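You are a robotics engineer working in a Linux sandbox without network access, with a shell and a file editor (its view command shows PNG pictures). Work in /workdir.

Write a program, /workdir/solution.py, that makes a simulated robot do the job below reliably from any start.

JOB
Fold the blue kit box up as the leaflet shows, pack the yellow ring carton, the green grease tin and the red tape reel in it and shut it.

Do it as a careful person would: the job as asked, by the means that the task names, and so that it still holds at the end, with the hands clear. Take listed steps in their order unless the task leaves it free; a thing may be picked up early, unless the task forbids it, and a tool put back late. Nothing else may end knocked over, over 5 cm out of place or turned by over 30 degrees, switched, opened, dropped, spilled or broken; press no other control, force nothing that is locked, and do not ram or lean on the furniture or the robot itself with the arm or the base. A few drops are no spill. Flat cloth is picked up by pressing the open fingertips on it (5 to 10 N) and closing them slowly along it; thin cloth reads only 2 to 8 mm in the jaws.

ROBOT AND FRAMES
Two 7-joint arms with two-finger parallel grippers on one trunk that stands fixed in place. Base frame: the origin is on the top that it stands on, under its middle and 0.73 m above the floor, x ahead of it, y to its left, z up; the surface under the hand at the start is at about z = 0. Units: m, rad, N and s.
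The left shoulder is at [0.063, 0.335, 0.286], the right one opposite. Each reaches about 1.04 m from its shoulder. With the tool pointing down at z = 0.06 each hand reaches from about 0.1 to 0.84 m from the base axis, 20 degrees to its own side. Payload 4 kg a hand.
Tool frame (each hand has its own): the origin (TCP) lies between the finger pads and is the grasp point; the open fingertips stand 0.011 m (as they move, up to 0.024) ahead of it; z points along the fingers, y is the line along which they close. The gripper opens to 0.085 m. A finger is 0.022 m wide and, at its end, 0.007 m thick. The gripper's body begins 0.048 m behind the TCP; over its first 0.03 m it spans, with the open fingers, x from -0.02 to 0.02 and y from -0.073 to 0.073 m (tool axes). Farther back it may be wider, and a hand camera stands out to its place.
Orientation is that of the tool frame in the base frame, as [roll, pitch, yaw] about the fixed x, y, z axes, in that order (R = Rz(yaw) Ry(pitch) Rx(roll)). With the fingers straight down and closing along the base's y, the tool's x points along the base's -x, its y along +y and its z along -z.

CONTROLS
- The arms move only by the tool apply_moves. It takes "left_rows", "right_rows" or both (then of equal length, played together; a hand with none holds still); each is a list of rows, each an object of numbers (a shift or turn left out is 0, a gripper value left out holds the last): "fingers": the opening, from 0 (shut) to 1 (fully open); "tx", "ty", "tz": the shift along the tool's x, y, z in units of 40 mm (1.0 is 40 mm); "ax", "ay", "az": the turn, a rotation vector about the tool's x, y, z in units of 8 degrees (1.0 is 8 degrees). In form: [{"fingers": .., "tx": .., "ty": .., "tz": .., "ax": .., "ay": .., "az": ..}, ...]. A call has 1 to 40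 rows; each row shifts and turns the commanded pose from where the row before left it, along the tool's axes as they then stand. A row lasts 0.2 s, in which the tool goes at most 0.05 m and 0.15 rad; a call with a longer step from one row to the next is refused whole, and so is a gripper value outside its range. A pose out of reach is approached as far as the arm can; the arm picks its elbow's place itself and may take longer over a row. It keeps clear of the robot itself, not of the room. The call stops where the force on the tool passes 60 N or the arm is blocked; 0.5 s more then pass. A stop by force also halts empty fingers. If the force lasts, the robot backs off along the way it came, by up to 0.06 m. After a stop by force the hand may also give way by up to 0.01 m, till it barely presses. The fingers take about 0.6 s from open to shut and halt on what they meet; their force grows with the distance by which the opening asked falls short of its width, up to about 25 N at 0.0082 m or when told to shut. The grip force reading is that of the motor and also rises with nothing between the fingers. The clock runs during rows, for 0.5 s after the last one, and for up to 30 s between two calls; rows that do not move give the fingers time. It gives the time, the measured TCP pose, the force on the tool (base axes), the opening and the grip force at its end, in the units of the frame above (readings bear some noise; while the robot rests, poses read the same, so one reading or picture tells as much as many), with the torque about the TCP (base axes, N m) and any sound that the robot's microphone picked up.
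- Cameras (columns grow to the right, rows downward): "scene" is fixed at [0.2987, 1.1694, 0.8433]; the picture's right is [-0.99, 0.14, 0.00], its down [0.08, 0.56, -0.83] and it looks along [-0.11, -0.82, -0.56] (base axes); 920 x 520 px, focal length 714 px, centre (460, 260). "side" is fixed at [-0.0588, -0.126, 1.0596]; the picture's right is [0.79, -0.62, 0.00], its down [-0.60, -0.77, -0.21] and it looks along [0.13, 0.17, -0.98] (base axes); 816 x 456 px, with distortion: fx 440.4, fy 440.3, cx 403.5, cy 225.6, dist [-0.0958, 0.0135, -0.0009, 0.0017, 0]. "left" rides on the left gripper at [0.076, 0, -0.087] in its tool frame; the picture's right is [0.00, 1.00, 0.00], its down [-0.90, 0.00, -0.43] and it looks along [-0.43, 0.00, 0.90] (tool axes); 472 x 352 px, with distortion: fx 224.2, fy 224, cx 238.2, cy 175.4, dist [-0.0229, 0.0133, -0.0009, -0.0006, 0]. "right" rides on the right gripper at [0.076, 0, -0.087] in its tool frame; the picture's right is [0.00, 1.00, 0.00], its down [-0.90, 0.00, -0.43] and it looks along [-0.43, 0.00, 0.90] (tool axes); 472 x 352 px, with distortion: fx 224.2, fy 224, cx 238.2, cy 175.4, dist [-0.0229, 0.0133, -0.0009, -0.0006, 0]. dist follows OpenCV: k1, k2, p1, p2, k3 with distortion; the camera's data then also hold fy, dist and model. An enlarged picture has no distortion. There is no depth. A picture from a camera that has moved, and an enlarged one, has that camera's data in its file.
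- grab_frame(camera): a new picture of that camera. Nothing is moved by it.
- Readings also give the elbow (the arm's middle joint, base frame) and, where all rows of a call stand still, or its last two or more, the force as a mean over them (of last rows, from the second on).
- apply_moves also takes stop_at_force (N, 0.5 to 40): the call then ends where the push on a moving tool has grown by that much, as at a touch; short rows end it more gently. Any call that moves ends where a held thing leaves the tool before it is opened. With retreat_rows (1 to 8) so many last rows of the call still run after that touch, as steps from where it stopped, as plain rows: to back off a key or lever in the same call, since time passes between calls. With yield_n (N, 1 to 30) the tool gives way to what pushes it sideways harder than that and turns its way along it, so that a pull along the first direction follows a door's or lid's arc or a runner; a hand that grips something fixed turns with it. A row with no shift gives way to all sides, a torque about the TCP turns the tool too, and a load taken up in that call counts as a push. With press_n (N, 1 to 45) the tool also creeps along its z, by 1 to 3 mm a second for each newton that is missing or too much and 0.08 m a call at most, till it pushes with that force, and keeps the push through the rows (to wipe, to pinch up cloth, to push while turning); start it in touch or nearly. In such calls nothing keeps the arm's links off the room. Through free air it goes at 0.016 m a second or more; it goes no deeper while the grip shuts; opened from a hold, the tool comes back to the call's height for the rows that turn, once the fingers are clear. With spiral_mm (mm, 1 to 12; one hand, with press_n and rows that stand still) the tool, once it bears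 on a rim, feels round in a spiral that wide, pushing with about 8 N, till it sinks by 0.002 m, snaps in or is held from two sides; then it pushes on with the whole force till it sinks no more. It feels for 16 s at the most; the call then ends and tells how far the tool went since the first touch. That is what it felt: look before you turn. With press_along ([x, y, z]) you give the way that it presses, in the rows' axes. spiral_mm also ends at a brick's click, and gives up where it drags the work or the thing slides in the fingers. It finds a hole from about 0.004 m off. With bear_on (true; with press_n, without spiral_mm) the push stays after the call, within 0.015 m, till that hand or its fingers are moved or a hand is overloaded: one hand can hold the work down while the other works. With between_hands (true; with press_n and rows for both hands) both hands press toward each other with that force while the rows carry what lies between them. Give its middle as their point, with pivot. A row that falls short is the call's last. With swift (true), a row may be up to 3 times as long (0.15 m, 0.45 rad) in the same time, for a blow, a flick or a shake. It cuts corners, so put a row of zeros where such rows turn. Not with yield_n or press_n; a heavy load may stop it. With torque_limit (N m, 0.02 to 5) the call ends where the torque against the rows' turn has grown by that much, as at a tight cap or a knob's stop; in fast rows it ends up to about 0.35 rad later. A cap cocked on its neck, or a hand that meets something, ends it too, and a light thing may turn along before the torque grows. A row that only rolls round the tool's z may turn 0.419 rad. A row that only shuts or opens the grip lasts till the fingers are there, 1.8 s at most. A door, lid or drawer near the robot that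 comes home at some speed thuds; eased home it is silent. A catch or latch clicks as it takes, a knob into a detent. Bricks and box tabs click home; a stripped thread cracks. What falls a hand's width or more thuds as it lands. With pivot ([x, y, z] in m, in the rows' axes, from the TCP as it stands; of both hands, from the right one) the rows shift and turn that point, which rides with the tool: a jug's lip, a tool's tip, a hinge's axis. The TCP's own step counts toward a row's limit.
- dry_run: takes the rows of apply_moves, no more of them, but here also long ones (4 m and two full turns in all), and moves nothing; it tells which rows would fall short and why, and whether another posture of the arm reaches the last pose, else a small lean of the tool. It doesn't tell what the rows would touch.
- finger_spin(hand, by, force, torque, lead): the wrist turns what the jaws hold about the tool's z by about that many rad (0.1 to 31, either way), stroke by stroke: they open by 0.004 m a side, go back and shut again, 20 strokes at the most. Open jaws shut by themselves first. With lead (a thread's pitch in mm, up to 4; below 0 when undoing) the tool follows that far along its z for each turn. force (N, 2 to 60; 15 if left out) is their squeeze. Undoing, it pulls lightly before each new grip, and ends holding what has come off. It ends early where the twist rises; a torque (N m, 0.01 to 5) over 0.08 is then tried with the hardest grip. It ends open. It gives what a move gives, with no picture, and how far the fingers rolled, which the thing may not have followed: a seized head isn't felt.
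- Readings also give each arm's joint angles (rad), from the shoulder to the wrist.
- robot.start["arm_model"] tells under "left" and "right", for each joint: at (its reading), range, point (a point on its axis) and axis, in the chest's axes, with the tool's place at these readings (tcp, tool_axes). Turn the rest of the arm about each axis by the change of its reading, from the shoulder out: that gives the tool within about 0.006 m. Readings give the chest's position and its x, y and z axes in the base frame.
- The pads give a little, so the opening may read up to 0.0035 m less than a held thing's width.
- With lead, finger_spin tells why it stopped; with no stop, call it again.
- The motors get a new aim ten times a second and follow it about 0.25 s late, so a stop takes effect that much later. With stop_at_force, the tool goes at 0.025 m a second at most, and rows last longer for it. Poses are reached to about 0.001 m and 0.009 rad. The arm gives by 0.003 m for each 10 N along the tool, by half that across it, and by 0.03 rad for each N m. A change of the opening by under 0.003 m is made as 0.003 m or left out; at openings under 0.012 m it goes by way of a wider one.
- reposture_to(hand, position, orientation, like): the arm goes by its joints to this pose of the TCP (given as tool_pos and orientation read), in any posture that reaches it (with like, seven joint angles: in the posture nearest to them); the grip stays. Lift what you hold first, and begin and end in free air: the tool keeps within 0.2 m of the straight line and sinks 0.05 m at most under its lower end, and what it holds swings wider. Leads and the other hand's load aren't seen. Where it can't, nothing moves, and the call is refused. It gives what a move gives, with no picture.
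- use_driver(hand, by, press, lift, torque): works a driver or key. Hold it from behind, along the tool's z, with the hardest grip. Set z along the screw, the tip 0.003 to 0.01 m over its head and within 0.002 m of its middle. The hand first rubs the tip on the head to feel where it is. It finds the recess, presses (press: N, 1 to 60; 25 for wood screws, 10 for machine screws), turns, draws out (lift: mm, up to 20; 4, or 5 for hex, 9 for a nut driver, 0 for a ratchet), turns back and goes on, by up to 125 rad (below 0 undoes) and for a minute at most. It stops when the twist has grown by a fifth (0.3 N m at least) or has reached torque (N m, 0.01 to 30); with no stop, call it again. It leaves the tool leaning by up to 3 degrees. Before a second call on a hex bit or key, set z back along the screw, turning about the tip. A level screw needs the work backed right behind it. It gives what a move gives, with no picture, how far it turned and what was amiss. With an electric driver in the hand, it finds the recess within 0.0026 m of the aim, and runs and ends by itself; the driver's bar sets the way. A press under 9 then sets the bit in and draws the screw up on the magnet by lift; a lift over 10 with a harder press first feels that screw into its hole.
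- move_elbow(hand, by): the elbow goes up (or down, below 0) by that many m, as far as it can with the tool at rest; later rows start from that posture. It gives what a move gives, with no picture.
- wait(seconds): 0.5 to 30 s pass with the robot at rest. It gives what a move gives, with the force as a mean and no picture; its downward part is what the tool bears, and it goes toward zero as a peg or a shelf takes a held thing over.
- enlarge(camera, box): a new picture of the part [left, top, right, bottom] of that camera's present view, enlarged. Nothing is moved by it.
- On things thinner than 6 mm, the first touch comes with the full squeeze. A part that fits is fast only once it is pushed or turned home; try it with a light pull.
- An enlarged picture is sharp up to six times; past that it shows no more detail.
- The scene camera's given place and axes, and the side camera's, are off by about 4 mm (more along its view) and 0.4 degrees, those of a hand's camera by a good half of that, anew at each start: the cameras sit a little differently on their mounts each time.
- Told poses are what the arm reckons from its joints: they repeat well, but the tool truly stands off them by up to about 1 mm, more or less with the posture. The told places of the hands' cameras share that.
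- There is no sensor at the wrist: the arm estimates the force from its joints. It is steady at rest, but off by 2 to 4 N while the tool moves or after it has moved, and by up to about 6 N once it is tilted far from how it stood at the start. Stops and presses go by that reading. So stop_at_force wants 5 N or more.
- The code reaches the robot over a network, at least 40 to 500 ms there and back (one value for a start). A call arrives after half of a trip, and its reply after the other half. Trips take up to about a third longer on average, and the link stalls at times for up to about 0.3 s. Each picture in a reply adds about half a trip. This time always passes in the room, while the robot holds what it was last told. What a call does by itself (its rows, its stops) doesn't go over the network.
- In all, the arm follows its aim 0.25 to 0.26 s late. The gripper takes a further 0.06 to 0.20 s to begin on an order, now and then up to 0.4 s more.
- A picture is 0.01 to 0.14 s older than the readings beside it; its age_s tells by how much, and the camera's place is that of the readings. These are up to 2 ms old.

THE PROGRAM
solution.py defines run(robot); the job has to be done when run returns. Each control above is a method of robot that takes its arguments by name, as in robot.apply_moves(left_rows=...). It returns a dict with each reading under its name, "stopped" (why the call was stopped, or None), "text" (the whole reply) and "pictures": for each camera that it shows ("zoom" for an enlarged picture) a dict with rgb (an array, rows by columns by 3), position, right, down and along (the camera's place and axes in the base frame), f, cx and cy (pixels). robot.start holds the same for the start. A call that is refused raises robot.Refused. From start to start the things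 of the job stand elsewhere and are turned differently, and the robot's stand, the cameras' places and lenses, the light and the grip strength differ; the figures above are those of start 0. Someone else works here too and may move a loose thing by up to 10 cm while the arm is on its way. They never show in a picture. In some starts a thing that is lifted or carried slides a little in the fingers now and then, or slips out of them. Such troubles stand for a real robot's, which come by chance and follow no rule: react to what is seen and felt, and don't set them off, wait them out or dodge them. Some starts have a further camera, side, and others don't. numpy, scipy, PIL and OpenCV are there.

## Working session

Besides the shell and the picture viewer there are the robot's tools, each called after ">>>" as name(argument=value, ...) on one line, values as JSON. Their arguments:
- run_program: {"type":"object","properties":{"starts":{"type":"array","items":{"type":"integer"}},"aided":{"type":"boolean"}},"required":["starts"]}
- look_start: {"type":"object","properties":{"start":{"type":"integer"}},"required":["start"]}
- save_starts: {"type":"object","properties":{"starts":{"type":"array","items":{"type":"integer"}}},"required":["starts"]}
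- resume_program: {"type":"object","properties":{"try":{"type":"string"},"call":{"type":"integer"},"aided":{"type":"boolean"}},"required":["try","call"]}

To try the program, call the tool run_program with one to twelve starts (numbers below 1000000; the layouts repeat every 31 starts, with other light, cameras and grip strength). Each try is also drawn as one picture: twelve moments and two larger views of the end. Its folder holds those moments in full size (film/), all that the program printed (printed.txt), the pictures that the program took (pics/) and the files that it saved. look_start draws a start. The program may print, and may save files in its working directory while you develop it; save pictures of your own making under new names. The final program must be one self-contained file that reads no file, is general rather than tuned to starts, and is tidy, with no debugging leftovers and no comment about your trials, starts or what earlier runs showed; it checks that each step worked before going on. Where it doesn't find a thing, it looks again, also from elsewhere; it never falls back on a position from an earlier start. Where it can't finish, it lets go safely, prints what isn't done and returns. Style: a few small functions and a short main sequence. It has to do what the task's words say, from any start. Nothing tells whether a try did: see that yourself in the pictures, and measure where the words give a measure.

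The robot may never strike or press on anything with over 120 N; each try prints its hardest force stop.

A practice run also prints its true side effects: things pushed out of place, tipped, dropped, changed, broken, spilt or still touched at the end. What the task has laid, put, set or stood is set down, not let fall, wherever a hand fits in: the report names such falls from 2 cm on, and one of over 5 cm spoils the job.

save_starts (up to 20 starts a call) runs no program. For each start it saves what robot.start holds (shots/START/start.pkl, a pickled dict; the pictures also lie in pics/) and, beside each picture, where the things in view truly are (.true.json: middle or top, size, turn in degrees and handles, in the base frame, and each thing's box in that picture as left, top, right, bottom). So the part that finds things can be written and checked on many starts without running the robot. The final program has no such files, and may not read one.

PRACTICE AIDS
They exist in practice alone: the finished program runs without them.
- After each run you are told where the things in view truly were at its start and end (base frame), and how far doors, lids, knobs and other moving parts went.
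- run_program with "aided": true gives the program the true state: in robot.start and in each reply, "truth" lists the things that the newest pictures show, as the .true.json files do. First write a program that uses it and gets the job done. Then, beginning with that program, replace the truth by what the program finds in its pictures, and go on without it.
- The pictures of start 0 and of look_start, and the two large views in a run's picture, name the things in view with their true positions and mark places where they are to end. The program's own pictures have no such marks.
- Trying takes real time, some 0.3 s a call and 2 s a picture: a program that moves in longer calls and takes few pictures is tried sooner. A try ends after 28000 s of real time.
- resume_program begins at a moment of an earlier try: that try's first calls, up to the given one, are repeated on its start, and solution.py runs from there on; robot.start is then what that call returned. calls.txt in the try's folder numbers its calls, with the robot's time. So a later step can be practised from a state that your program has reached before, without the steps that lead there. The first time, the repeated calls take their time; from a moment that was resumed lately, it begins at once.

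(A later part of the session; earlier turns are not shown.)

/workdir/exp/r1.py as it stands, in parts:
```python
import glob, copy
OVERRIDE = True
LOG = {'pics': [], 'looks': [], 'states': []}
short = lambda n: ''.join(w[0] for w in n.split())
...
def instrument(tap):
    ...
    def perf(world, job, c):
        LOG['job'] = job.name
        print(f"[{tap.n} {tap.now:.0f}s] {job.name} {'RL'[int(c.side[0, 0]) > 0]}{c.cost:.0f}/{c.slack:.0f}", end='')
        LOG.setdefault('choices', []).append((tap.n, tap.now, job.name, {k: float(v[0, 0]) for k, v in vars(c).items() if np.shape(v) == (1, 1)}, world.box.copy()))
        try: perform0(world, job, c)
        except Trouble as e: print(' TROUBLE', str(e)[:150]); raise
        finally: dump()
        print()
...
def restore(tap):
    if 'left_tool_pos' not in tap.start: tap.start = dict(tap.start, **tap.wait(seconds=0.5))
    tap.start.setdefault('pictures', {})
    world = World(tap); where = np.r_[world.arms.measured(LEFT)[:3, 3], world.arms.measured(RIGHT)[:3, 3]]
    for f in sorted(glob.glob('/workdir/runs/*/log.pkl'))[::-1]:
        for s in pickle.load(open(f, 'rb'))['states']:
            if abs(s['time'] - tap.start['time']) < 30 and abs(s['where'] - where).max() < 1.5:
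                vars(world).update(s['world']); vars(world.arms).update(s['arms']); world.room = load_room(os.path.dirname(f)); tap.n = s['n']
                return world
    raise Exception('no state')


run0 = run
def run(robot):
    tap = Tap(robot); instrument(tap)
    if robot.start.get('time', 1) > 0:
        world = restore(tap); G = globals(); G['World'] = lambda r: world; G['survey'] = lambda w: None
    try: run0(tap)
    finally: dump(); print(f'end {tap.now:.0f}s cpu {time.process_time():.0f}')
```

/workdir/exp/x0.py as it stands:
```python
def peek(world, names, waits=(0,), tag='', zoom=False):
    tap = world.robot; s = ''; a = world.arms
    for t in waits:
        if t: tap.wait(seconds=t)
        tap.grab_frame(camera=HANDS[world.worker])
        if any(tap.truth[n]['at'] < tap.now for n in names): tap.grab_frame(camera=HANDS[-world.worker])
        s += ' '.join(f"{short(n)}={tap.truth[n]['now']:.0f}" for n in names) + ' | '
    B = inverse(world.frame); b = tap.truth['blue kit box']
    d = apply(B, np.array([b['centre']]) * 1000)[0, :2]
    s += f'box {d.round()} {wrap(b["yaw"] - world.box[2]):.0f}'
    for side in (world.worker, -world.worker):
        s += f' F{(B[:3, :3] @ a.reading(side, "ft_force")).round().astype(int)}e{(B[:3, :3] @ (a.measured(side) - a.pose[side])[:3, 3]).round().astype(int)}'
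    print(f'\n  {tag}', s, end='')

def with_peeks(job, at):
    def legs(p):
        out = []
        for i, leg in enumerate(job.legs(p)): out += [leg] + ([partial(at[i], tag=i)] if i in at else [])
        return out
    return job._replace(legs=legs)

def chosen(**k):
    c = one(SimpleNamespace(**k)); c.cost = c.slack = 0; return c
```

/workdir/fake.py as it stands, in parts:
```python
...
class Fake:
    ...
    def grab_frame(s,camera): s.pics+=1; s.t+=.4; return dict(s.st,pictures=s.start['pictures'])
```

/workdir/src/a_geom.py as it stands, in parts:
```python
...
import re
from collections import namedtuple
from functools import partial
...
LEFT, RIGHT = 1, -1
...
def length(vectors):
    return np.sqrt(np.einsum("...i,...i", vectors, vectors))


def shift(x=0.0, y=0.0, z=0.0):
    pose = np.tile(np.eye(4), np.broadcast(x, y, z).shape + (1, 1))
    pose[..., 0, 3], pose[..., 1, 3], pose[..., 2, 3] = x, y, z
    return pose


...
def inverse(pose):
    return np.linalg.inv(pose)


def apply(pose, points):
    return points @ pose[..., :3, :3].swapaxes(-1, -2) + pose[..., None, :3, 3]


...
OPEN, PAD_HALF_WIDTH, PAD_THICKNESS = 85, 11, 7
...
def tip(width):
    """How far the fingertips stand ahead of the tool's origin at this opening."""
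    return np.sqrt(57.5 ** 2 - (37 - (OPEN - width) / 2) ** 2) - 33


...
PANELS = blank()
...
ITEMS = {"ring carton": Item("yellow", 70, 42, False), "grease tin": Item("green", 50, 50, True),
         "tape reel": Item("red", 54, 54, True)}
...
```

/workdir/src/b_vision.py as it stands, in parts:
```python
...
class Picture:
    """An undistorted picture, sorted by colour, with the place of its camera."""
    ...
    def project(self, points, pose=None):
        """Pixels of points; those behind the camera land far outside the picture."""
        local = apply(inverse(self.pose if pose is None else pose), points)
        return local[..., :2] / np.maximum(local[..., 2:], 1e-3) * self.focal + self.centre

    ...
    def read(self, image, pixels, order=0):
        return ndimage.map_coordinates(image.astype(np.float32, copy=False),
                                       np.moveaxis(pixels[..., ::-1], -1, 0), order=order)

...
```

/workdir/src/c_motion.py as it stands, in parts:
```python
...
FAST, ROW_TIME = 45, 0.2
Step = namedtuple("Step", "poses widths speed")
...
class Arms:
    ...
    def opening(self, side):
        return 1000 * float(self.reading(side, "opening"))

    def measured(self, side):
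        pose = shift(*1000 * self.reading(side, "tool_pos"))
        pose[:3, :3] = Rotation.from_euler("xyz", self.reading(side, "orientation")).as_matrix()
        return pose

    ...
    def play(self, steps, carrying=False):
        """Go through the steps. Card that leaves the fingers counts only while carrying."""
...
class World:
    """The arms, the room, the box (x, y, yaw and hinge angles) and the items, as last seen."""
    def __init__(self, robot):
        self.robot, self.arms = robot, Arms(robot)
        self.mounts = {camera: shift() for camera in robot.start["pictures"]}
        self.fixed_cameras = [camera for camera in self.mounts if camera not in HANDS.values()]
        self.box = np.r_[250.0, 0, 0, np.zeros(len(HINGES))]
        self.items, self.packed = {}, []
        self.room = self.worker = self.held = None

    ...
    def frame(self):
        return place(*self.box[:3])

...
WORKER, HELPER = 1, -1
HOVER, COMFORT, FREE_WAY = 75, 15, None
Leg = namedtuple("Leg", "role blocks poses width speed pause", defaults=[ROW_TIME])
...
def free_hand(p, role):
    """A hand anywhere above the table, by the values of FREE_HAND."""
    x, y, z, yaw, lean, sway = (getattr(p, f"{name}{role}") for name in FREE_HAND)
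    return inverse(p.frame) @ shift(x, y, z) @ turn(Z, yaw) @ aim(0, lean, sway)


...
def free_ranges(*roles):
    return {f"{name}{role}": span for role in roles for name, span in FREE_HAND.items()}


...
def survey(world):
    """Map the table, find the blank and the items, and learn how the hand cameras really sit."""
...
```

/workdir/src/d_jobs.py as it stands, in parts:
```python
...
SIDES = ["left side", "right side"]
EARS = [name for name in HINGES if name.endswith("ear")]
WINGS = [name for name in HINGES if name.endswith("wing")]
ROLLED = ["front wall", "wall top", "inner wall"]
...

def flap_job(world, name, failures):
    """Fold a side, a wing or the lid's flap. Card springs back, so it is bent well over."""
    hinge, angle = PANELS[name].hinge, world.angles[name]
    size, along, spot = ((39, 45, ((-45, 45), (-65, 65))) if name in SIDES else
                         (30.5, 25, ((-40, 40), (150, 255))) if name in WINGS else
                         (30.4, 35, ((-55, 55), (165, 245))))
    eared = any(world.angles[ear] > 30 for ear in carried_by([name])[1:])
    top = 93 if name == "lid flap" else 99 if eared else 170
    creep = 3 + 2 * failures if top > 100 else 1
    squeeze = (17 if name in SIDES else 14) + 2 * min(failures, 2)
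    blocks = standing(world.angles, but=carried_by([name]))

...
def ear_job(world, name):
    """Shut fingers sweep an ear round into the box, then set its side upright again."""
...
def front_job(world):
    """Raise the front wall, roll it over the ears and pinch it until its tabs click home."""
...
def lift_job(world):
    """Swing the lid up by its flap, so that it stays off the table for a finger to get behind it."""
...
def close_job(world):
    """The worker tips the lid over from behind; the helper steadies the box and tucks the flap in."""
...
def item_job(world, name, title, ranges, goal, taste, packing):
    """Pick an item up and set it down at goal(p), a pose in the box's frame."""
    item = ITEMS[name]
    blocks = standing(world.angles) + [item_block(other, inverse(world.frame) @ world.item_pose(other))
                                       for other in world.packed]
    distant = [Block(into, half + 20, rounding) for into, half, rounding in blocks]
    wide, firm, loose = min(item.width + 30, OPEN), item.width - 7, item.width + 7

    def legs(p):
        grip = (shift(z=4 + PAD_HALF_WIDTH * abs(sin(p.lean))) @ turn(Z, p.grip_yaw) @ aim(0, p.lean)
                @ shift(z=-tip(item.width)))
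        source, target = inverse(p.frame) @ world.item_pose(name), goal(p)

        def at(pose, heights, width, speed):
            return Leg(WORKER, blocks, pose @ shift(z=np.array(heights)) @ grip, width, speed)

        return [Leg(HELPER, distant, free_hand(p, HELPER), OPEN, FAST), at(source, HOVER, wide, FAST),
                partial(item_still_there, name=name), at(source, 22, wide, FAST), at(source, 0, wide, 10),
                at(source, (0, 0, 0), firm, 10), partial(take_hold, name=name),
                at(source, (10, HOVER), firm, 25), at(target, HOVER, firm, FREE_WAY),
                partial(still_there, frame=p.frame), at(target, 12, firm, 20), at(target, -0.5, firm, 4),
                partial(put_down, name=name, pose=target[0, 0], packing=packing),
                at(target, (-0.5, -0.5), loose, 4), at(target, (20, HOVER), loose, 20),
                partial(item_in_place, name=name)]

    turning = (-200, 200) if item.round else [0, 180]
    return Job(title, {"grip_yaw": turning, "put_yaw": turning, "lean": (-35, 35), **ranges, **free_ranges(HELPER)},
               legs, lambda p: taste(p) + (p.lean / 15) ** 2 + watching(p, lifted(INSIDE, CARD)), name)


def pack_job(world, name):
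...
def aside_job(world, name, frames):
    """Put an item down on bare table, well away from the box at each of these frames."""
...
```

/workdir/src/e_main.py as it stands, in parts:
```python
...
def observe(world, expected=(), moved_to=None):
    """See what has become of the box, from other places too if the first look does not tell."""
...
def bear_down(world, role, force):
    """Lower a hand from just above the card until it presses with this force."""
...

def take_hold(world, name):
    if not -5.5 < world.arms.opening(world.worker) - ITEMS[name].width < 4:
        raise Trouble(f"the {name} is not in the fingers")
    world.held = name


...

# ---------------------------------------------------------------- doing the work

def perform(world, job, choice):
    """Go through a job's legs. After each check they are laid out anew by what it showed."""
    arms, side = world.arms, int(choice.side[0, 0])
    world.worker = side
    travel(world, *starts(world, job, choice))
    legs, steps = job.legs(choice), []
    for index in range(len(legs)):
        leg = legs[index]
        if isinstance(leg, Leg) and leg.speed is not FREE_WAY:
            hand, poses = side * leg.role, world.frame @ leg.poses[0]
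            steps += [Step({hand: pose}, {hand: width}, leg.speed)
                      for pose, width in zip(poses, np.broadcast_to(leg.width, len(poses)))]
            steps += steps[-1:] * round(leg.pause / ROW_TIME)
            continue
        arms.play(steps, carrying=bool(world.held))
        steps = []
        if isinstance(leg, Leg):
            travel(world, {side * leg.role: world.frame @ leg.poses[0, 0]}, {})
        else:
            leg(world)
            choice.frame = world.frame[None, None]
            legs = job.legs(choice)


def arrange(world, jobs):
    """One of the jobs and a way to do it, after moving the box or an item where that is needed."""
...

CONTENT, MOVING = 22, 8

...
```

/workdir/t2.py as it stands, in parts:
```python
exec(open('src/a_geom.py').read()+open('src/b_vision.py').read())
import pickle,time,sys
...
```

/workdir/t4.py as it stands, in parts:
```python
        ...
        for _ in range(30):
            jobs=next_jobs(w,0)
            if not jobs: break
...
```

```bash
cd /workdir; python3 - <<'E'
def sub(f,a,b,n=1):
    s=open(f).read(); assert s.count(a)>=1,(f,a); open(f,'w').write(s.replace(a,b) if n==0 else s.replace(a,b,n))
c='src/c_motion.py'; d='src/d_jobs.py'; e='src/e_main.py'
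s=open(e).read(); i=s.index('CONTENT, MOVING = 22, 8')
s=s[:i]+'''def back_off(world):
    """After trouble: let go of the card, take both hands up, the worker first, and look afresh."""
    arms = world.arms
    if world.held and not in_fingers(world, world.held):
        world.held = None
    for side in (world.worker, -world.worker):
        pose, width = arms.pose[side], arms.width[side]
        if side == world.worker and not world.held:
            width = min(max(width, arms.opening(side)) + 8, OPEN)
        arms.play([Step({}, {side: width}, FAST)] * 2
                  + [Step({side: shift(z=max(0, HOVER + 10 - pose[2, 3])) @ pose}, {}, 15)])
    observe(world)


def next_jobs(world):
    """The jobs that may come next in the leaflet's order, going by how the box now stands."""
    angles = world.angles
    if world.held:
        return [aside_job(world, world.held, world.frame[None])]
    if min(angles[name] for name in ROLLED) < 75:
        return ([flap_job(world, name) for name in SIDES if angles[name] < 80]
                or [ear_job(world, name) for name in EARS if angles[name] < 72] or [front_job(world)])
    if angles["back wall"] < 18:
        return ([flap_job(world, name) for name in WINGS if angles[name] < 75]
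                or [flap_job(world, "lid flap") if angles["lid flap"] < 35 else lift_job(world)])
    return ([pack_job(world, name) for name in ITEMS if name not in world.packed][:1]
            or ([close_job(world)] if angles["lid"] < 80 else []))


def run(robot):
    world = World(robot)
    survey(world)
    while jobs := next_jobs(world):
        if max(world.tries.values(), default=0) >= PATIENCE:
            print("Gave up; not done:", jobs[0].name, "and all that follows it.")
            return
        try:
            perform(world, *arrange(world, jobs))
        except Trouble as trouble:
            print("Trouble:", trouble)
            world.tries["get past trouble"] += 1
            back_off(world)
'''
s=s.replace('''# ---------------------------------------------------------------- doing the work
''','''# ---------------------------------------------------------------- doing the work

CONTENT, MOVING, PATIENCE = 22, 8, 8

''')
s=s.replace('''def take_hold(world, name):
    if not -5.5 < world.arms.opening(world.worker) - ITEMS[name].width < 4:''','''def in_fingers(world, name):
    return -5.5 < world.arms.opening(world.worker) - ITEMS[name].width < 4


def take_hold(world, name):
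    if not in_fingers(world, name):''')
s=s.replace('''    world.worker = side
''','''    world.worker = side
    world.tries[job.name] += 1
''')
open(e,'w').write(s)
sub('src/a_geom.py','from collections import namedtuple','from collections import Counter, namedtuple')
sub(c,'self.items, self.packed = {}, []\n        self.room = self.worker = self.held = None','self.items, self.packed, self.tries = {}, [], Counter()\n        self.room, self.worker, self.held = None, LEFT, None')
sub(d,'def flap_job(world, name, failures):','def flap_job(world, name):')
sub(d,'''    hinge, angle = PANELS[name].hinge, world.angles[name]
''','''    hinge, angle, failures = PANELS[name].hinge, world.angles[name], world.tries[f"fold the {name}"]
''')
sub(d,'''        return [Leg(HELPER, distant, free_hand(p, HELPER), OPEN, FAST), at(source, HOVER, wide, FAST),
                partial(item_still_there, name=name), at(source, 22, wide, FAST), at(source, 0, wide, 10),
                at(source, (0, 0, 0), firm, 10), partial(take_hold, name=name),
                at(source, (10, HOVER), firm, 25), at(target, HOVER, firm, FREE_WAY),
''','''        pick = [at(source, HOVER, wide, FAST), partial(item_still_there, name=name), at(source, 22, wide, FAST),
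                at(source, 0, wide, 10), at(source, (0, 0, 0), firm, 10), partial(take_hold, name=name),
                at(source, (10, HOVER), firm, 25)]
        return [Leg(HELPER, distant, free_hand(p, HELPER), OPEN, FAST), *([] if in_hand else pick),
                at(target, HOVER, firm, FREE_WAY),
''')
sub(d,'''item.width + 7

    def legs''','''item.width + 7
    in_hand = world.held and {"side": [world.worker],
                              "lean": [-np.degrees(np.arcsin(world.arms.pose[world.worker][2, 0]))]}

    def legs''')
sub(d,'''**ranges, **free_ranges(HELPER)},
               legs,''','''**ranges, **free_ranges(HELPER),
                       **(in_hand or {})},
               legs,''')
sub('t4.py','next_jobs(w,0)','next_jobs(w)')
sub('t4.py','def take_hold(','def bear_down(world,role,force): pass\ndef take_hold(')
sub('exp/r1.py','''        LOG['job'] = job.name
''','''        LOG['job'] = job.name
        if world.tries[job.name] >= (5 if job.name.startswith('move') else LIMIT) or UNTIL and job.name.startswith(UNTIL): print('STOP before', job.name, [int(a) for a in world.box[3:]]); raise Stop
''')
sub('exp/r1.py','OVERRIDE = True\n','OVERRIDE, LIMIT, UNTIL = True, 2, None\nclass Stop(Exception): pass\n')
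sub('exp/r1.py','''    try: run0(tap)
''','''    try: run0(tap)
    except Stop: pass
''')
sub('exp/r1.py',"vars(world).update(s['world']);","vars(world).update(s['world']); world.tries = Counter();")
E
timeout 500 python3 t4.py 0 12 15 8 2>&1 | tail
```

```text
0 sim 455 cpu 68 ls:L20/-1 set:L8/15 move:R1/12[309, 353, 119] rs:L4/14 rfe:L1/9 lbe:R1/9 move:L1/16[352, 436, 94] rbe:L3/15 lfe:L12/1 fw:L5/12 rlw:L9/8 move:L0/32[440, 428, 103] llw:R2/12 move:L5/19[337, 563, 168] lf:R2/15 move:L7/8[280, 285, 172] move:L12/4[272, 265, 174] raise:R7/2 pack:L2/17 pack:R9/13 pack:R18/7 shut:R5/9
12 sim 295 cpu 72 ls:L9/15 move:R4/15[343, -404, -126] rs:R3/14 rbe:R1/9 lfe:L1/15 lbe:R2/12 rfe:R8/11 move:R2/23[351, -308, -149] fw:L1/10 llw:R5/12 rlw:R4/15 lf:R4/15 raise:R1/15 TROUBLE no way was found to pack the ring carton
15 sim 453 cpu 109 ls:L14/-1 set:L4/15 move:R2/15[289, 419, 134] rs:L4/14 lbe:R1/10 rfe:L1/12 lfe:L4/16 move:L3/13[295, 465, 77] rbe:L3/15 fw:L5/14 rlw:L12/1 move:L2/25[409, 477, 117] llw:R3/14 move:L1/16[324, 524, 173] lf:R2/15 move:L12/9[303, 307, 177] move:L9/-2[259, 201, 177] raise:R2/15 pack:L1/15 pack:L13/0 pack:R3/11 shut:R5/9
8 sim 453 cpu 51 ls:L10/15 move:R2/2[345, 226, 126] rs:L7/14 rfe:L1/7 lbe:R1/14 rbe:R4/12 move:R3/10[334, 248, 144] lfe:L3/15 fw:L2/11 llw:R6/13 move:L2/18[394, 514, -177] rlw:R2/12 lf:R3/15 move:L3/11[333, 228, 153] raise:R4/8 move:L2/1[403, 434, 169] pack:L8/8 pack:L7/14 move:L1/15[274, 236, 170] pack:R13/0 shut:R6/9
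```

```bash
cd /workdir; ./mk2 exp/r1.py
```

```text
(no output)
```

>>> run_program(starts=[8,12,3,4], aided=true)

```text
start 8: the program ran to its end; ended at 718 s after 248 calls; force stops 1, the hardest at 75 N; side effects: kit box lid is still touched; picture: runs/058_start8/film.png
truly, at the start (base frame, m): blue kit box middle [0.214, 0.049, 0.002], turned -172.0 degrees; yellow ring carton middle [0.186, 0.325, 0.009], turned 36.0 degrees; blue kit box inside top [0.214, 0.047, 0.003], turned -172.0 degrees; green grease tin middle [0.176, -0.363, 0.009], turned 133.0 degrees; red tape reel middle [0.038, -0.222, 0.009], turned 64.0 degrees; leaflet middle [0.511, -0.101, 0.133], turned -90.0 degrees; blue kit box left lid wing middle [0.332, -0.137, 0.002], turned to 0.0 degrees (shut 90.0, open 0.0); blue kit box lid flap middle [0.253, -0.237, 0.002], turned to 0.0 degrees (shut 90.0, open 0.0); blue kit box lid middle [0.241, -0.147, 0.002], turned to 0.0 degrees (shut 90.0, open 0.0); blue kit box left front ear middle [0.3, 0.164, 0.002], turned to 0.0 degrees (shut 90.0, open 0.0); blue kit box left side middle [0.314, 0.063, 0.002], turned to 0.0 degrees (shut 90.0, open 0.0); blue kit box left back ear middle [0.327, -0.037, 0.002], turned to 0.0 degrees (shut 90.0, open 0.0); blue kit box front wall middle [0.2, 0.149, 0.002], turned to -0.0 degrees (shut 90.0, open 0.0); blue kit box wall top middle [0.197, 0.172, 0.002], turned to 0.0 degrees (shut 90.0, open 0.0); blue kit box inner wall middle [0.194, 0.194, 0.002], turned to 0.0 degrees (shut 90.0, open 0.0); blue kit box right lid wing middle [0.15, -0.162, 0.002], turned to 0.0 degrees (shut 90.0, open 0.0)
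truly, at the end (base frame, m): blue kit box middle [0.323, 0.218, 0.002], turned -178.0 degrees; yellow ring carton middle [0.318, 0.182, 0.012], turned 1.0 degrees; blue kit box inside top [0.323, 0.216, 0.003], turned -178.0 degrees; green grease tin middle [0.343, 0.249, 0.012], turned 98.0 degrees; red tape reel middle [0.281, 0.239, 0.012], turned -22.0 degrees; blue kit box lid flap middle [0.321, 0.287, 0.055], turned to 84.9 degrees (shut 90.0, open 0.0); blue kit box wall top middle [0.32, 0.296, 0.04], turned to 93.9 degrees (shut 90.0, open 0.0); blue kit box back wall middle [0.325, 0.135, 0.021], turned to 85.5 degrees (shut 90.0, open 0.0); blue kit box lid middle [0.323, 0.208, 0.055], turned to 83.6 degrees (shut 90.0, open 0.0); blue kit box inner wall middle [0.321, 0.292, 0.021], turned to 85.0 degrees (shut 90.0, open 0.0); blue kit box front wall middle [0.32, 0.3, 0.021], turned to 89.2 degrees (shut 90.0, open 0.0); blue kit box right back ear middle [0.266, 0.138, 0.02], turned to 89.3 degrees (shut 90.0, open 0.0); blue kit box left front ear middle [0.378, 0.298, 0.021], turned to 89.5 degrees (shut 90.0, open 0.0); blue kit box right front ear middle [0.264, 0.295, 0.02], turned to 89.5 degrees (shut 90.0, open 0.0); blue kit box left lid wing middle [0.399, 0.216, 0.041], turned to 92.4 degrees (shut 90.0, open 0.0); blue kit box right lid wing middle [0.245, 0.212, 0.041], turned to 89.2 degrees (shut 90.0, open 0.0)
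truly, parts that move: blue kit box left lid wing turns from 90 (shut) to 0 (open) degrees: 0 at the start, 0 to 115.9 on the way, 92.4 at the end; blue kit box lid flap turns from 90 (shut) to 0 (open) degrees: 0 at the start, 0 to 86.1 on the way, 84.9 at the end; blue kit box lid turns from 90 (shut) to 0 (open) degrees: 0 at the start, -0.4 to 83.6 on the way, 83.6 at the end; blue kit box left front ear turns from 90 (shut) to 0 (open) degrees: 0 at the start, -30.7 to 98.7 on the way, 89.5 at the end; blue kit box left side turns from 90 (shut) to 0 (open) degrees: 0 at the start, 0 to 88.6 on the way, 88.5 at the end; blue kit box left back ear turns from 90 (shut) to 0 (open) degrees: 0 at the start, -30.7 to 90 on the way, 89.1 at the end; blue kit box front wall turns from 90 (shut) to 0 (open) degrees: -0 at the start, -0.1 to 91 on the way, 89.2 at the end; blue kit box wall top turns from 90 (shut) to 0 (open) degrees: 0 at the start, 0 to 93.9 on the way, 93.9 at the end
[17 40s] fold the left side L9/9    !  lfe -21/-31, lbe -40/-31
    ls=83 lfe=-21 lbe=-40 moved 4mm 1deg 

[30 84s] move the box L1/12    ! LOST 

[37 111s] fold the right side L5/14    !  rfe -11/-34
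    rs=89 rfe=-11 rbe=-36 moved 4mm 1deg 

[49 144s] fold the right front ear L1/6    ! LOST 
    ! LOST 
    rfe=86 rs=88 moved 0mm 0deg ; 
[61 181s] fold the left back ear R1/13    lbe=90 ls=83 moved 1mm -0deg ; 
[72 214s] fold the right back ear R5/10    rbe=89 rs=89 moved 0mm 0deg ; 
[83 247s] move the box R1/17    ! LOST 

[90 272s] fold the left front ear L2/15    ! LOST 
    lfe=89 ls=85 moved 2mm 1deg ; 
[102 305s] fold the front wall L2/13    !  fw 102/-0, wt 90/0, iw 90/-0
    fw=102 wt=90 iw=90 moved 3mm -1deg 

[116 355s] fold the front wall L1/13    !  wt 70/79
    fw=92 wt=70 iw=102 moved 3mm -0deg clicks 2

[130 404s] fold the left lid wing R3/12    llw=93 moved 1mm -0deg clicks 2; 
[141 438s] move the box L1/16    ! LOST 
    ! LOST 

[148 460s] fold the right lid wing L3/11    rlw=93 moved 2mm 0deg clicks 2; 
[161 494s] fold the lid flap R4/15    lf=41 moved 4mm -0deg clicks 2; 
[172 522s] move the box L2/12
[179 544s] raise the lid R2/15    !  l 28/0, rlw 98/89
    bw=42 l=28 moved 0mm 0deg clicks 2

[190 568s] pack the ring carton L8/8    ! LOST bw 42/27
    ! ring carton seen off 5; 
[202 595s] pack the grease tin R6/7    ! grease tin seen off 4;     ! LOST 
    ! grease tin seen off 5; 
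[215 622s] pack the tape reel R26/-1    ! tape reel seen off 7;     ! tape reel seen off 10; 
[229 658s] move the box L1/12    ! LOST 
    ! LOST 

[237 678s] shut the lid R3/4 TROUBLE stopped in row 33 (left hand): the force on the tool passed its limit at 75 N (the readings are from after the stop); the commanded pose is now the me
Trouble: stopped in row 33 (left hand): the force on the tool passed its limit at 75 N (the readings are from after the stop); the commanded pose is now the measured one
    ! LOST y 214/218, wt 82/94, iw 102/85, bw 27/86, l 0/84, lf 47/85
end 717s cpu 124

start 12: the program ran to its end; ended at 157 s after 64 calls; force stops 0; side effects: none; picture: runs/058_start12/film.png
truly, at the start (base frame, m): blue kit box middle [0.229, -0.37, 0.002], turned -131.0 degrees; yellow ring carton middle [0.053, -0.154, 0.009], turned 156.0 degrees; blue kit box inside top [0.23, -0.371, 0.003], turned -131.0 degrees; green grease tin middle [0.611, -0.403, 0.009], turned -173.0 degrees; red tape reel middle [0.452, -0.687, 0.009], turned -151.0 degrees; leaflet middle [0.446, -0.026, 0.133], turned -49.0 degrees; blue kit box lid flap middle [0.446, -0.561, 0.002], turned to 0.0 degrees (shut 90.0, open 0.0); blue kit box lid middle [0.377, -0.501, 0.002], turned to 0.0 degrees (shut 90.0, open 0.0); blue kit box right lid wing middle [0.318, -0.571, 0.002], turned to 0.0 degrees (shut 90.0, open 0.0); blue kit box left lid wing middle [0.44, -0.433, 0.002], turned to 0.0 degrees (shut 90.0, open 0.0); blue kit box back wall middle [0.305, -0.437, 0.002], turned to -0.0 degrees (shut 90.0, open 0.0); blue kit box right back ear middle [0.238, -0.512, 0.002], turned to 0.0 degrees (shut 90.0, open 0.0); blue kit box left back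 ear middle [0.371, -0.361, 0.002], turned to 0.0 degrees (shut 90.0, open 0.0); blue kit box left side middle [0.296, -0.294, 0.002], turned to 0.0 degrees (shut 90.0, open 0.0); blue kit box left front ear middle [0.219, -0.227, 0.002], turned to 0.0 degrees (shut 90.0, open 0.0); blue kit box right side middle [0.162, -0.446, 0.002], turned to 0.0 degrees (shut 90.0, open 0.0)
truly, at the end (base frame, m): blue kit box middle [0.303, -0.395, 0.002], turned -128.0 degrees; yellow ring carton middle [0.053, -0.154, 0.009], turned 156.0 degrees; blue kit box inside top [0.304, -0.396, 0.003], turned -128.0 degrees; green grease tin middle [0.611, -0.403, 0.009], turned -173.0 degrees; red tape reel middle [0.452, -0.687, 0.009], turned -151.0 degrees; blue kit box left side middle [0.354, -0.329, 0.021], turned to 81.7 degrees (shut 90.0, open 0.0); blue kit box right side middle [0.241, -0.475, 0.002], turned to 0.1 degrees (shut 90.0, open 0.0); blue kit box left back ear middle [0.438, -0.382, 0.019], turned to -24.7 degrees (shut 90.0, open 0.0); blue kit box right back ear middle [0.32, -0.537, 0.002], turned to 1.0 degrees (shut 90.0, open 0.0); blue kit box back wall middle [0.383, -0.457, 0.002], turned to -0.0 degrees (shut 90.0, open 0.0); blue kit box left front ear middle [0.281, -0.259, 0.019], turned to -24.6 degrees (shut 90.0, open 0.0); blue kit box right front ear middle [0.16, -0.412, 0.002], turned to 0.2 degrees (shut 90.0, open 0.0); blue kit box front wall middle [0.223, -0.333, 0.002], turned to 0.2 degrees (shut 90.0, open 0.0); blue kit box wall top middle [0.205, -0.319, 0.002], turned to -0.0 degrees (shut 90.0, open 0.0); blue kit box inner wall middle [0.187, -0.305, 0.002], turned to -0.0 degrees (shut 90.0, open 0.0); blue kit box right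 lid wing middle [0.404, -0.59, 0.002], turned to 0.0 degrees (shut 90.0, open 0.0)
truly, parts that move: blue kit box lid flap turns from 90 (shut) to 0 (open) degrees: 0 at the start, 0 to 0 on the way, 0 at the end; blue kit box lid turns from 90 (shut) to 0 (open) degrees: 0 at the start, -0.2 to 0 on the way, -0.2 at the end; blue kit box right lid wing turns from 90 (shut) to 0 (open) degrees: 0 at the start, 0 to 0 on the way, 0 at the end; blue kit box left lid wing turns from 90 (shut) to 0 (open) degrees: 0 at the start, 0 to 0 on the way, 0 at the end; blue kit box back wall turns from 90 (shut) to 0 (open) degrees: -0 at the start, -0 to 0.3 on the way, -0 at the end; blue kit box right back ear turns from 90 (shut) to 0 (open) degrees: 0 at the start, 0 to 1.1 on the way, 1 at the end; blue kit box left back ear turns from 90 (shut) to 0 (open) degrees: 0 at the start, -24.7 to 0.2 on the way, -24.7 at the end; blue kit box left side turns from 90 (shut) to 0 (open) degrees: 0 at the start, 0 to 85.4 on the way, 81.7 at the end
[18 29s] fold the left side L5/15    ls=83 lfe=-26 lbe=-24 moved 0mm -0deg ; 
[31 65s] move the box L0/15
[38 89s] fold the right side R4/14    rs=-1 rfe=1 rbe=2 moved 2mm -0deg ; 
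[51 120s] fold the right side R2/13    rs=-1 rfe=1 rbe=1 moved 3mm -0deg ; 
STOP before fold the right side [0, 0, 0, 0, 0, 0, 80, -25, -24, 0, 0, 0, 1, 0]
end 156s cpu 35

start 3: the program crashed; ended at 37 s after 15 calls; force stops 0; side effects: none; picture: runs/058_start3/film.png
truly, at the start (base frame, m): blue kit box middle [0.362, -0.31, 0.002], turned -130.0 degrees; yellow ring carton middle [-0.007, -0.235, 0.009], turned 156.0 degrees; blue kit box inside top [0.363, -0.311, 0.003], turned -130.0 degrees; green grease tin middle [0.348, -0.586, 0.009], turned -23.0 degrees; red tape reel middle [0.452, -0.605, 0.009], turned -134.0 degrees; leaflet middle [0.46, -0.005, 0.133], turned -42.0 degrees; blue kit box right lid wing middle [0.457, -0.508, 0.002], turned to 0.0 degrees (shut 90.0, open 0.0); blue kit box right back ear middle [0.375, -0.451, 0.002], turned to 0.0 degrees (shut 90.0, open 0.0); blue kit box lid middle [0.513, -0.436, 0.002], turned to 0.0 degrees (shut 90.0, open 0.0); blue kit box back wall middle [0.44, -0.374, 0.002], turned to -0.0 degrees (shut 90.0, open 0.0); blue kit box lid flap middle [0.584, -0.494, 0.002], turned to 0.0 degrees (shut 90.0, open 0.0); blue kit box left side middle [0.427, -0.232, 0.002], turned to 0.0 degrees (shut 90.0, open 0.0); blue kit box left front ear middle [0.348, -0.166, 0.002], turned to 0.0 degrees (shut 90.0, open 0.0); blue kit box right side middle [0.297, -0.387, 0.002], turned to 0.0 degrees (shut 90.0, open 0.0); blue kit box left back ear middle [0.504, -0.296, 0.002], turned to 0.0 degrees (shut 90.0, open 0.0); blue kit box left lid wing middle [0.574, -0.367, 0.002], turned to 0.0 degrees (shut 90.0, open 0.0)
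truly, at the end (base frame, m): blue kit box middle [0.362, -0.31, 0.002], turned -130.0 degrees; yellow ring carton middle [-0.007, -0.235, 0.009], turned 156.0 degrees; blue kit box inside top [0.363, -0.311, 0.003], turned -130.0 degrees; green grease tin middle [0.348, -0.586, 0.009], turned -23.0 degrees; red tape reel middle [0.452, -0.605, 0.009], turned -134.0 degrees; blue kit box right back ear middle [0.375, -0.451, 0.002], turned to 0.0 degrees (shut 90.0, open 0.0); blue kit box right lid wing middle [0.457, -0.508, 0.002], turned to 0.0 degrees (shut 90.0, open 0.0); blue kit box right side middle [0.297, -0.387, 0.002], turned to 0.0 degrees (shut 90.0, open 0.0); blue kit box back wall middle [0.44, -0.374, 0.002], turned to -0.0 degrees (shut 90.0, open 0.0); blue kit box lid middle [0.513, -0.436, 0.002], turned to 0.0 degrees (shut 90.0, open 0.0); blue kit box left side middle [0.427, -0.232, 0.002], turned to 0.0 degrees (shut 90.0, open 0.0); blue kit box left front ear middle [0.348, -0.166, 0.002], turned to 0.0 degrees (shut 90.0, open 0.0); blue kit box front wall middle [0.284, -0.245, 0.002], turned to -0.0 degrees (shut 90.0, open 0.0); blue kit box wall top middle [0.266, -0.23, 0.002], turned to 0.0 degrees (shut 90.0, open 0.0); blue kit box inner wall middle [0.249, -0.216, 0.002], turned to 0.0 degrees (shut 90.0, open 0.0); blue kit box lid flap middle [0.584, -0.494, 0.002], turned to 0.0 degrees (shut 90.0, open 0.0)
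truly, parts that move: blue kit box right lid wing turns from 90 (shut) to 0 (open) degrees: 0 at the start, 0 to 0 on the way, 0 at the end; blue kit box right back ear turns from 90 (shut) to 0 (open) degrees: 0 at the start, 0 to 0 on the way, 0 at the end; blue kit box lid turns from 90 (shut) to 0 (open) degrees: 0 at the start, 0 to 0 on the way, 0 at the end; blue kit box back wall turns from 90 (shut) to 0 (open) degrees: -0 at the start, -0 to -0 on the way, -0 at the end; blue kit box lid flap turns from 90 (shut) to 0 (open) degrees: 0 at the start, 0 to 0 on the way, 0 at the end; blue kit box left side turns from 90 (shut) to 0 (open) degrees: 0 at the start, 0 to 0 on the way, 0 at the end; blue kit box left front ear turns from 90 (shut) to 0 (open) degrees: 0 at the start, 0 to 0 on the way, 0 at the end; blue kit box right side turns from 90 (shut) to 0 (open) degrees: 0 at the start, 0 to 0 on the way, 0 at the end
end 37s cpu 7
Traceback (most recent call last):
  File "solution.py", line 1851, in run
    try: run0(tap)
         ~~~~^^^^^
  File "solution.py", line 1703, in run
    survey(world)
    ~~~~~~^^^^^^^
  File "solution.py", line 1114, in survey
    seen += look_from(world, worth) + world.pictures(world.fixed_cameras if round_ != 1 else [])
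            ~~~~~~~~~^^^^^^^^^^^^^^
  File "solution.py", line 1085, in look_from
    travel(world, *starts(world, job, choice))
    ~~~~~~^^^^^^^^^^^^^^^^^^^^^^^^^^^^^^^^^^^^
  File "solution.py", line 1035, in travel
    world.arms.play(steps, carrying=bool(world.held))
    ~~~~~~~~~~~~~~~^^^^^^^^^^^^^^^^^^^^^^^^^^^^^^^^^^
  File "solution.py", line 761, in play
    raise Trouble(stopped)
<run_path>.Trouble: stopped in row 34 (left hand): the arm was blocked (upper arm on something outside); the commanded pose is now the measured one

start 4: the program ran to its end; ended at 401 s after 144 calls; force stops 0; side effects: none; picture: runs/058_start4/film.png
truly, at the start (base frame, m): blue kit box middle [0.208, 0.163, 0.002], turned 149.0 degrees; yellow ring carton middle [0.288, 0.408, 0.009], turned -109.0 degrees; blue kit box inside top [0.207, 0.162, 0.003], turned 149.0 degrees; green grease tin middle [0.261, -0.333, 0.009], turned 90.0 degrees; red tape reel middle [0.042, -0.203, 0.009], turned -18.0 degrees; leaflet middle [0.502, 0.205, 0.133], turned -86.0 degrees; blue kit box left front ear middle [0.347, 0.199, 0.002], turned to 0.0 degrees (shut 90.0, open 0.0); blue kit box inner wall middle [0.283, 0.289, 0.002], turned to 0.0 degrees (shut 90.0, open 0.0); blue kit box wall top middle [0.271, 0.27, 0.002], turned to 0.0 degrees (shut 90.0, open 0.0); blue kit box front wall middle [0.26, 0.25, 0.002], turned to -0.0 degrees (shut 90.0, open 0.0); blue kit box left side middle [0.294, 0.111, 0.002], turned to 0.0 degrees (shut 90.0, open 0.0); blue kit box left back ear middle [0.242, 0.025, 0.002], turned to 0.0 degrees (shut 90.0, open 0.0); blue kit box left lid wing middle [0.183, -0.055, 0.002], turned to 0.0 degrees (shut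 90.0, open 0.0); blue kit box right front ear middle [0.174, 0.303, 0.002], turned to 0.0 degrees (shut 90.0, open 0.0); blue kit box back wall middle [0.155, 0.076, 0.002], turned to -0.0 degrees (shut 90.0, open 0.0); blue kit box right side middle [0.121, 0.215, 0.002], turned to 0.0 degrees (shut 90.0, open 0.0)
truly, at the end (base frame, m): blue kit box middle [0.356, -0.121, 0.002], turned -130.0 degrees; yellow ring carton middle [0.288, 0.408, 0.009], turned -109.0 degrees; blue kit box inside top [0.357, -0.122, 0.003], turned -130.0 degrees; green grease tin middle [0.261, -0.333, 0.009], turned 90.0 degrees; red tape reel middle [0.042, -0.203, 0.009], turned -18.0 degrees; blue kit box left back ear middle [0.454, -0.126, 0.022], turned to 89.5 degrees (shut 90.0, open 0.0); blue kit box right front ear middle [0.258, -0.115, 0.023], turned to 88.7 degrees (shut 90.0, open 0.0); blue kit box right back ear middle [0.377, -0.218, 0.023], turned to 89.1 degrees (shut 90.0, open 0.0); blue kit box back wall middle [0.433, -0.187, 0.002], turned to 0.0 degrees (shut 90.0, open 0.0); blue kit box left front ear middle [0.333, -0.026, 0.022], turned to 87.1 degrees (shut 90.0, open 0.0); blue kit box front wall middle [0.279, -0.056, 0.002], turned to 0.2 degrees (shut 90.0, open 0.0); blue kit box wall top middle [0.261, -0.041, 0.002], turned to -0.1 degrees (shut 90.0, open 0.0); blue kit box left side middle [0.409, -0.058, 0.021], turned to 87.8 degrees (shut 90.0, open 0.0); blue kit box inner wall middle [0.244, -0.026, 0.002], turned to 0.1 degrees (shut 90.0, open 0.0); blue kit box right side middle [0.302, -0.185, 0.021], turned to 85.4 degrees (shut 90.0, open 0.0); blue kit box lid middle [0.506, -0.249, 0.002], turned to -0.0 degrees (shut 90.0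, open 0.0)
truly, parts that move: blue kit box left front ear turns from 90 (shut) to 0 (open) degrees: 0 at the start, -30.2 to 87.3 on the way, 87.1 at the end; blue kit box inner wall turns from 90 (shut) to 0 (open) degrees: 0 at the start, 0 to 0.1 on the way, 0.1 at the end; blue kit box wall top turns from 90 (shut) to 0 (open) degrees: 0 at the start, -0.1 to 0 on the way, -0.1 at the end; blue kit box front wall turns from 90 (shut) to 0 (open) degrees: -0 at the start, -0 to 0.4 on the way, 0.2 at the end; blue kit box left side turns from 90 (shut) to 0 (open) degrees: 0 at the start, 0 to 103.3 on the way, 87.8 at the end; blue kit box left back ear turns from 90 (shut) to 0 (open) degrees: 0 at the start, -30.2 to 89.6 on the way, 89.5 at the end; blue kit box left lid wing turns from 90 (shut) to 0 (open) degrees: 0 at the start, 0 to 0 on the way, 0 at the end; blue kit box right front ear turns from 90 (shut) to 0 (open) degrees: 0 at the start, -34.4 to 89 on the way, 88.7 at the end
[17 35s] fold the left side L15/6    !  lfe -10/-0
    ls=3 lfe=-10 lbe=-0 moved 3mm 1deg 

[29 68s] fold the left side L14/14    ls=86 lfe=-30 lbe=-27 moved 2mm 1deg ;     ! tape reel seen off 17; 
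[41 109s] move the box L9/6    ! tape reel unseen off 17; 
[49 134s] move the box R5/2
[56 153s] fold the right side R5/14    !  rbe -9/-34
    rs=86 rfe=-35 rbe=-9 moved 3mm -1deg 
    ! ring carton seen off 17;     ! tape reel seen off 20; 
[70 187s] fold the right back ear R1/8    rbe=88 rs=86 moved 1mm 0deg ;     ! ring carton unseen off 17;     ! tape reel unseen off 20; 
[81 215s] fold the left front ear L1/13    lfe=88 ls=87 moved 0mm 0deg ;     ! ring carton unseen off 17;     ! tape reel unseen off 20; 
[92 242s] fold the left back ear R3/9    lbe=87 ls=89 moved 1mm -0deg ;     ! ring carton unseen off 17;     ! tape reel unseen off 20; 
[104 274s] fold the right front ear R4/14    rfe=89 rs=87 moved 1mm 0deg ;     ! ring carton unseen off 17;     ! tape reel seen off 12; 
[116 309s] fold the front wall R1/10    !  fw 61/0, wt 55/-0, iw 117/0
    fw=61 wt=55 iw=117 moved 3mm 0deg 
    ! ring carton unseen off 17;     ! tape reel unseen off 12; 
[130 353s] fold the front wall R1/11    !  rs 93/86
    !  fw 106/0, wt 89/-0, iw 89/0
    fw=106 wt=89 iw=89 moved 3mm 0deg 
    ! ring carton unseen off 17;     ! tape reel unseen off 12; 
STOP before fold the front wall [0, 0, 0, 0, 0, 0, 88, 86, 89, 0, 91, 89, 90, 0]
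end 401s cpu 75
```

```bash
cd /workdir; cat > ch.py <<'E'
import pickle,sys
for f in sys.argv[2:]:
    L=pickle.load(open(f'runs/{f}/log.pkl','rb'))
    for n,t,name,c,box in L.get('choices',[]):
        if any(k in name for k in sys.argv[1].split(',')): print(f[4:],n,name[5:],box[:3].round().astype(int).tolist(),' '.join(f'{k}={v:.0f}' for k,v in c.items() if not k.endswith('-1') or 'shut' in name))
E
python3 ch.py "t side,front wall" 058_start8 058_start12 058_start4; sed -n 38,52p runs/058_start12/calls.txt | cut -c1-200; grep -n "def " lib.py | head -60
```

```text
start8 17 the left side [214, 49, 188] side=1 hold_x=45 hold_y=33 hold_yaw=116 hold_lean=30 hold_sway=3 camera=1 along=-2 roll=7
start8 37 the right side [337, 197, 128] side=1 hold_x=-39 hold_y=-22 hold_yaw=155 hold_lean=23 hold_sway=-2 camera=-1 along=-31 roll=-13
start8 102 the front wall [374, 258, 136] side=1 hold_x=0 hold_y=70 hold_yaw=-47 hold_lean=-14 hold_sway=4 camera=-1 along=-4 roll=-3
start8 116 the front wall [375, 259, 136] side=1 hold_x=-1 hold_y=70 hold_yaw=-44 hold_lean=-12 hold_sway=5 camera=-1 along=-2 roll=-1
start12 18 the left side [230, -372, -131] side=1 hold_x=45 hold_y=35 hold_yaw=176 hold_lean=-21 hold_sway=-16 camera=-1 along=-22 roll=3
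start12 38 the right side [302, -392, -128] side=-1 hold_x=-40 hold_y=22 hold_yaw=-175 hold_lean=26 hold_sway=2 camera=1 along=23 roll=5
start12 51 the right side [302, -394, -128] side=-1 hold_x=-42 hold_y=21 hold_yaw=184 hold_lean=25 hold_sway=1 camera=1 along=20 roll=5
start4 17 the left side [207, 165, 149] side=1 hold_x=20 hold_y=56 hold_yaw=-34 hold_lean=-24 hold_sway=-3 camera=1 along=-1 roll=18
start4 29 the left side [206, 167, 151] side=1 hold_x=43 hold_y=32 hold_yaw=131 hold_lean=24 hold_sway=9 camera=1 along=22 roll=17
start4 56 the right side [347, -116, -129] side=-1 hold_x=-45 hold_y=-5 hold_yaw=199 hold_lean=17 hold_sway=6 camera=1 along=8 roll=15
start4 116 the front wall [351, -118, -130] side=-1 hold_x=0 hold_y=69 hold_yaw=167 hold_lean=22 hold_sway=1 camera=-1 along=-2 roll=3
start4 130 the front wall [354, -120, -130] side=-1 hold_x=6 hold_y=66 hold_yaw=-193 hold_lean=23 hold_sway=-1 camera=-1 along=7 roll=1
38 89.3 s grab_frame
39 93.9 s apply_moves
40 95.3 s apply_moves
41 95.4 s grab_frame
42 95.6 s grab_frame
43 97.6 s apply_moves
44 99.2 s apply_moves
45 100.4 s apply_moves
46 101.6 s apply_moves
47 110.3 s apply_moves
48 118.9 s apply_moves
49 120.5 s apply_moves
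50 120.6 s grab_frame
51 120.8 s grab_frame
52 127.6 s apply_moves
4:def unit(v):
6:def rot(axis,deg): return Rot.from_rotvec(unit(axis)*np.radians(deg)).as_matrix()
7:def pose(p,R):
9:def axes(z,y=None,x=None):
16:def tip(w): return 0.011+np.sqrt(0.0575**2-(0.037-(0.085-w)/2)**2)-0.044
17:def interp(A,B,s):
20:def dist(A,B):
24:def use(n):
28:    def __init__(s,robot):
40:    def key(s): return (s.last['time'],tuple(s.last['left_tool_pos']),tuple(s.last['right_tool_pos']))
41:    def save(s):
43:    def meas(s,h): return pose(s.last[h+'_tool_pos'],Rot.from_euler('xyz',s.last[h+'_orientation']).as_matrix())
44:    def F(s,h): return np.array(s.last[h+'_ft_force'])
45:    def note(s,r):
50:    def call(s,name,**k):
53:    def rows(s,h,way,step,turn):
61:    def play(s,step=0.04,turn=0.14,opts={},**ways):
86:    def sync(s,*hs):
88:    def show(s,tag='',*hs):
91:    def angles(s,tag=''):
95:    def box(s):
101:    def zoom(s,P,size=0.15,cam='scene'):
106:def skew(a): return np.array([[0,-a[2],a[1]],[a[2],0,-a[0]],[-a[1],a[0],0]])
108:    def __init__(s,start,h):
114:    def fk(s,q):
121:    def ik(s,T,q,it=60,q3=0.0):
130:def home(b,h,T):
135:def tool(B,p,R,w=0.0,side=0.0):
138:def down(cam_deg,lean=0,to_deg=0):
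143:def up(T,dz):
146:def corner(B,p,R,off,w=0.0):
149:def look(b,tag,B,p=(0,0,0.02),size=0.25,*hs):
152:def hold(b,h,B,p,R,depth=0.008,high=0.09):
156:def release(b,h,dz=0.1):
158:def padpose(Hf,cam,w,lean=4):
162:def shift(T,d):
164:def fold(b,h,B,hinge,out_deg,L,cam,top,dbg=False,pre=0.017,w=0.06,r=None,lean=5):
179:    def at(th):
186:def ear(b,h,B,sx,sy,R,top=168,r=0.034,z=0.010,side=88,dbg=False,first=-45):
190:    def at(th,gap=0.0):
205:def tilt(cam_deg,lx,ly):
208:def front(b,h,B,cam,roll,dbg=True):
223:def rollover(b,h,B,cam,roll,tl=12):
236:def over(b,h,B,sx,y,cam,top=170):
238:    def at(th):
244:def nudge(b,h,B,sx,y,R):
249:def flap(b,h,B,hinge,out_deg,L,cam,roll=0,pre=14,top=170,dbg=True):
253:    def O(x,z,w=45,tl=5):
```

```bash
cd /workdir; cat > exp/x2.py <<'E'
def zoom(world, point, size=60, cam='scene'):
    tap = world.robot; pic = Picture(cam, tap.grab_frame(camera=cam)['pictures'][cam], shift(), None)
    P = apply(world.frame, np.array([point], float)); c = pic.project(P)[0]; r = size * pic.focal[0] / length(P[0] - pic.pose[:3, 3])
    tap.enlarge(camera=cam, box=[int(v) for v in (c[0] - r, c[1] - r * .7, c[0] + r, c[1] + r * .7)])

def split(job, which):
    def legs(p):
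        out = []
        for i, leg in enumerate(job.legs(p)):
            out += [leg._replace(poses=leg.poses[:, k:k + 1], width=np.broadcast_to(leg.width, leg.poses.shape[1])[k]) for k in range(leg.poses.shape[1])] if i in which else [leg]
        return out
    return job._replace(legs=legs)

def run0(robot):
    world = World(robot); name = 'right side'
    job = flap_job(world, name); c = chosen(side=-1, hold_x=-40, hold_y=22, hold_yaw=-175, hold_lean=26, hold_sway=2, camera=1, along=23, roll=5); c.frame = world.frame[None, None]
    def f(world, tag):
        peek(world, [name], tag=tag); a = world.arms; s = world.worker
        P = apply(inverse(world.frame) @ a.measured(s), np.array([(0, -a.opening(s) / 2, tip(a.opening(s)))]))[0]
        print(f' open {a.opening(s):.1f} pad {P}', end='')
    job = with_peeks(split(job, (7, 8)), {i: f for i in (5, 7, 8, 9, 10, 11, 12, 14, 16, 18)})
    perform(world, job, c)
E
./mk2 exp/r1.py exp/x0.py exp/x2.py
```

```text
(no output)
```

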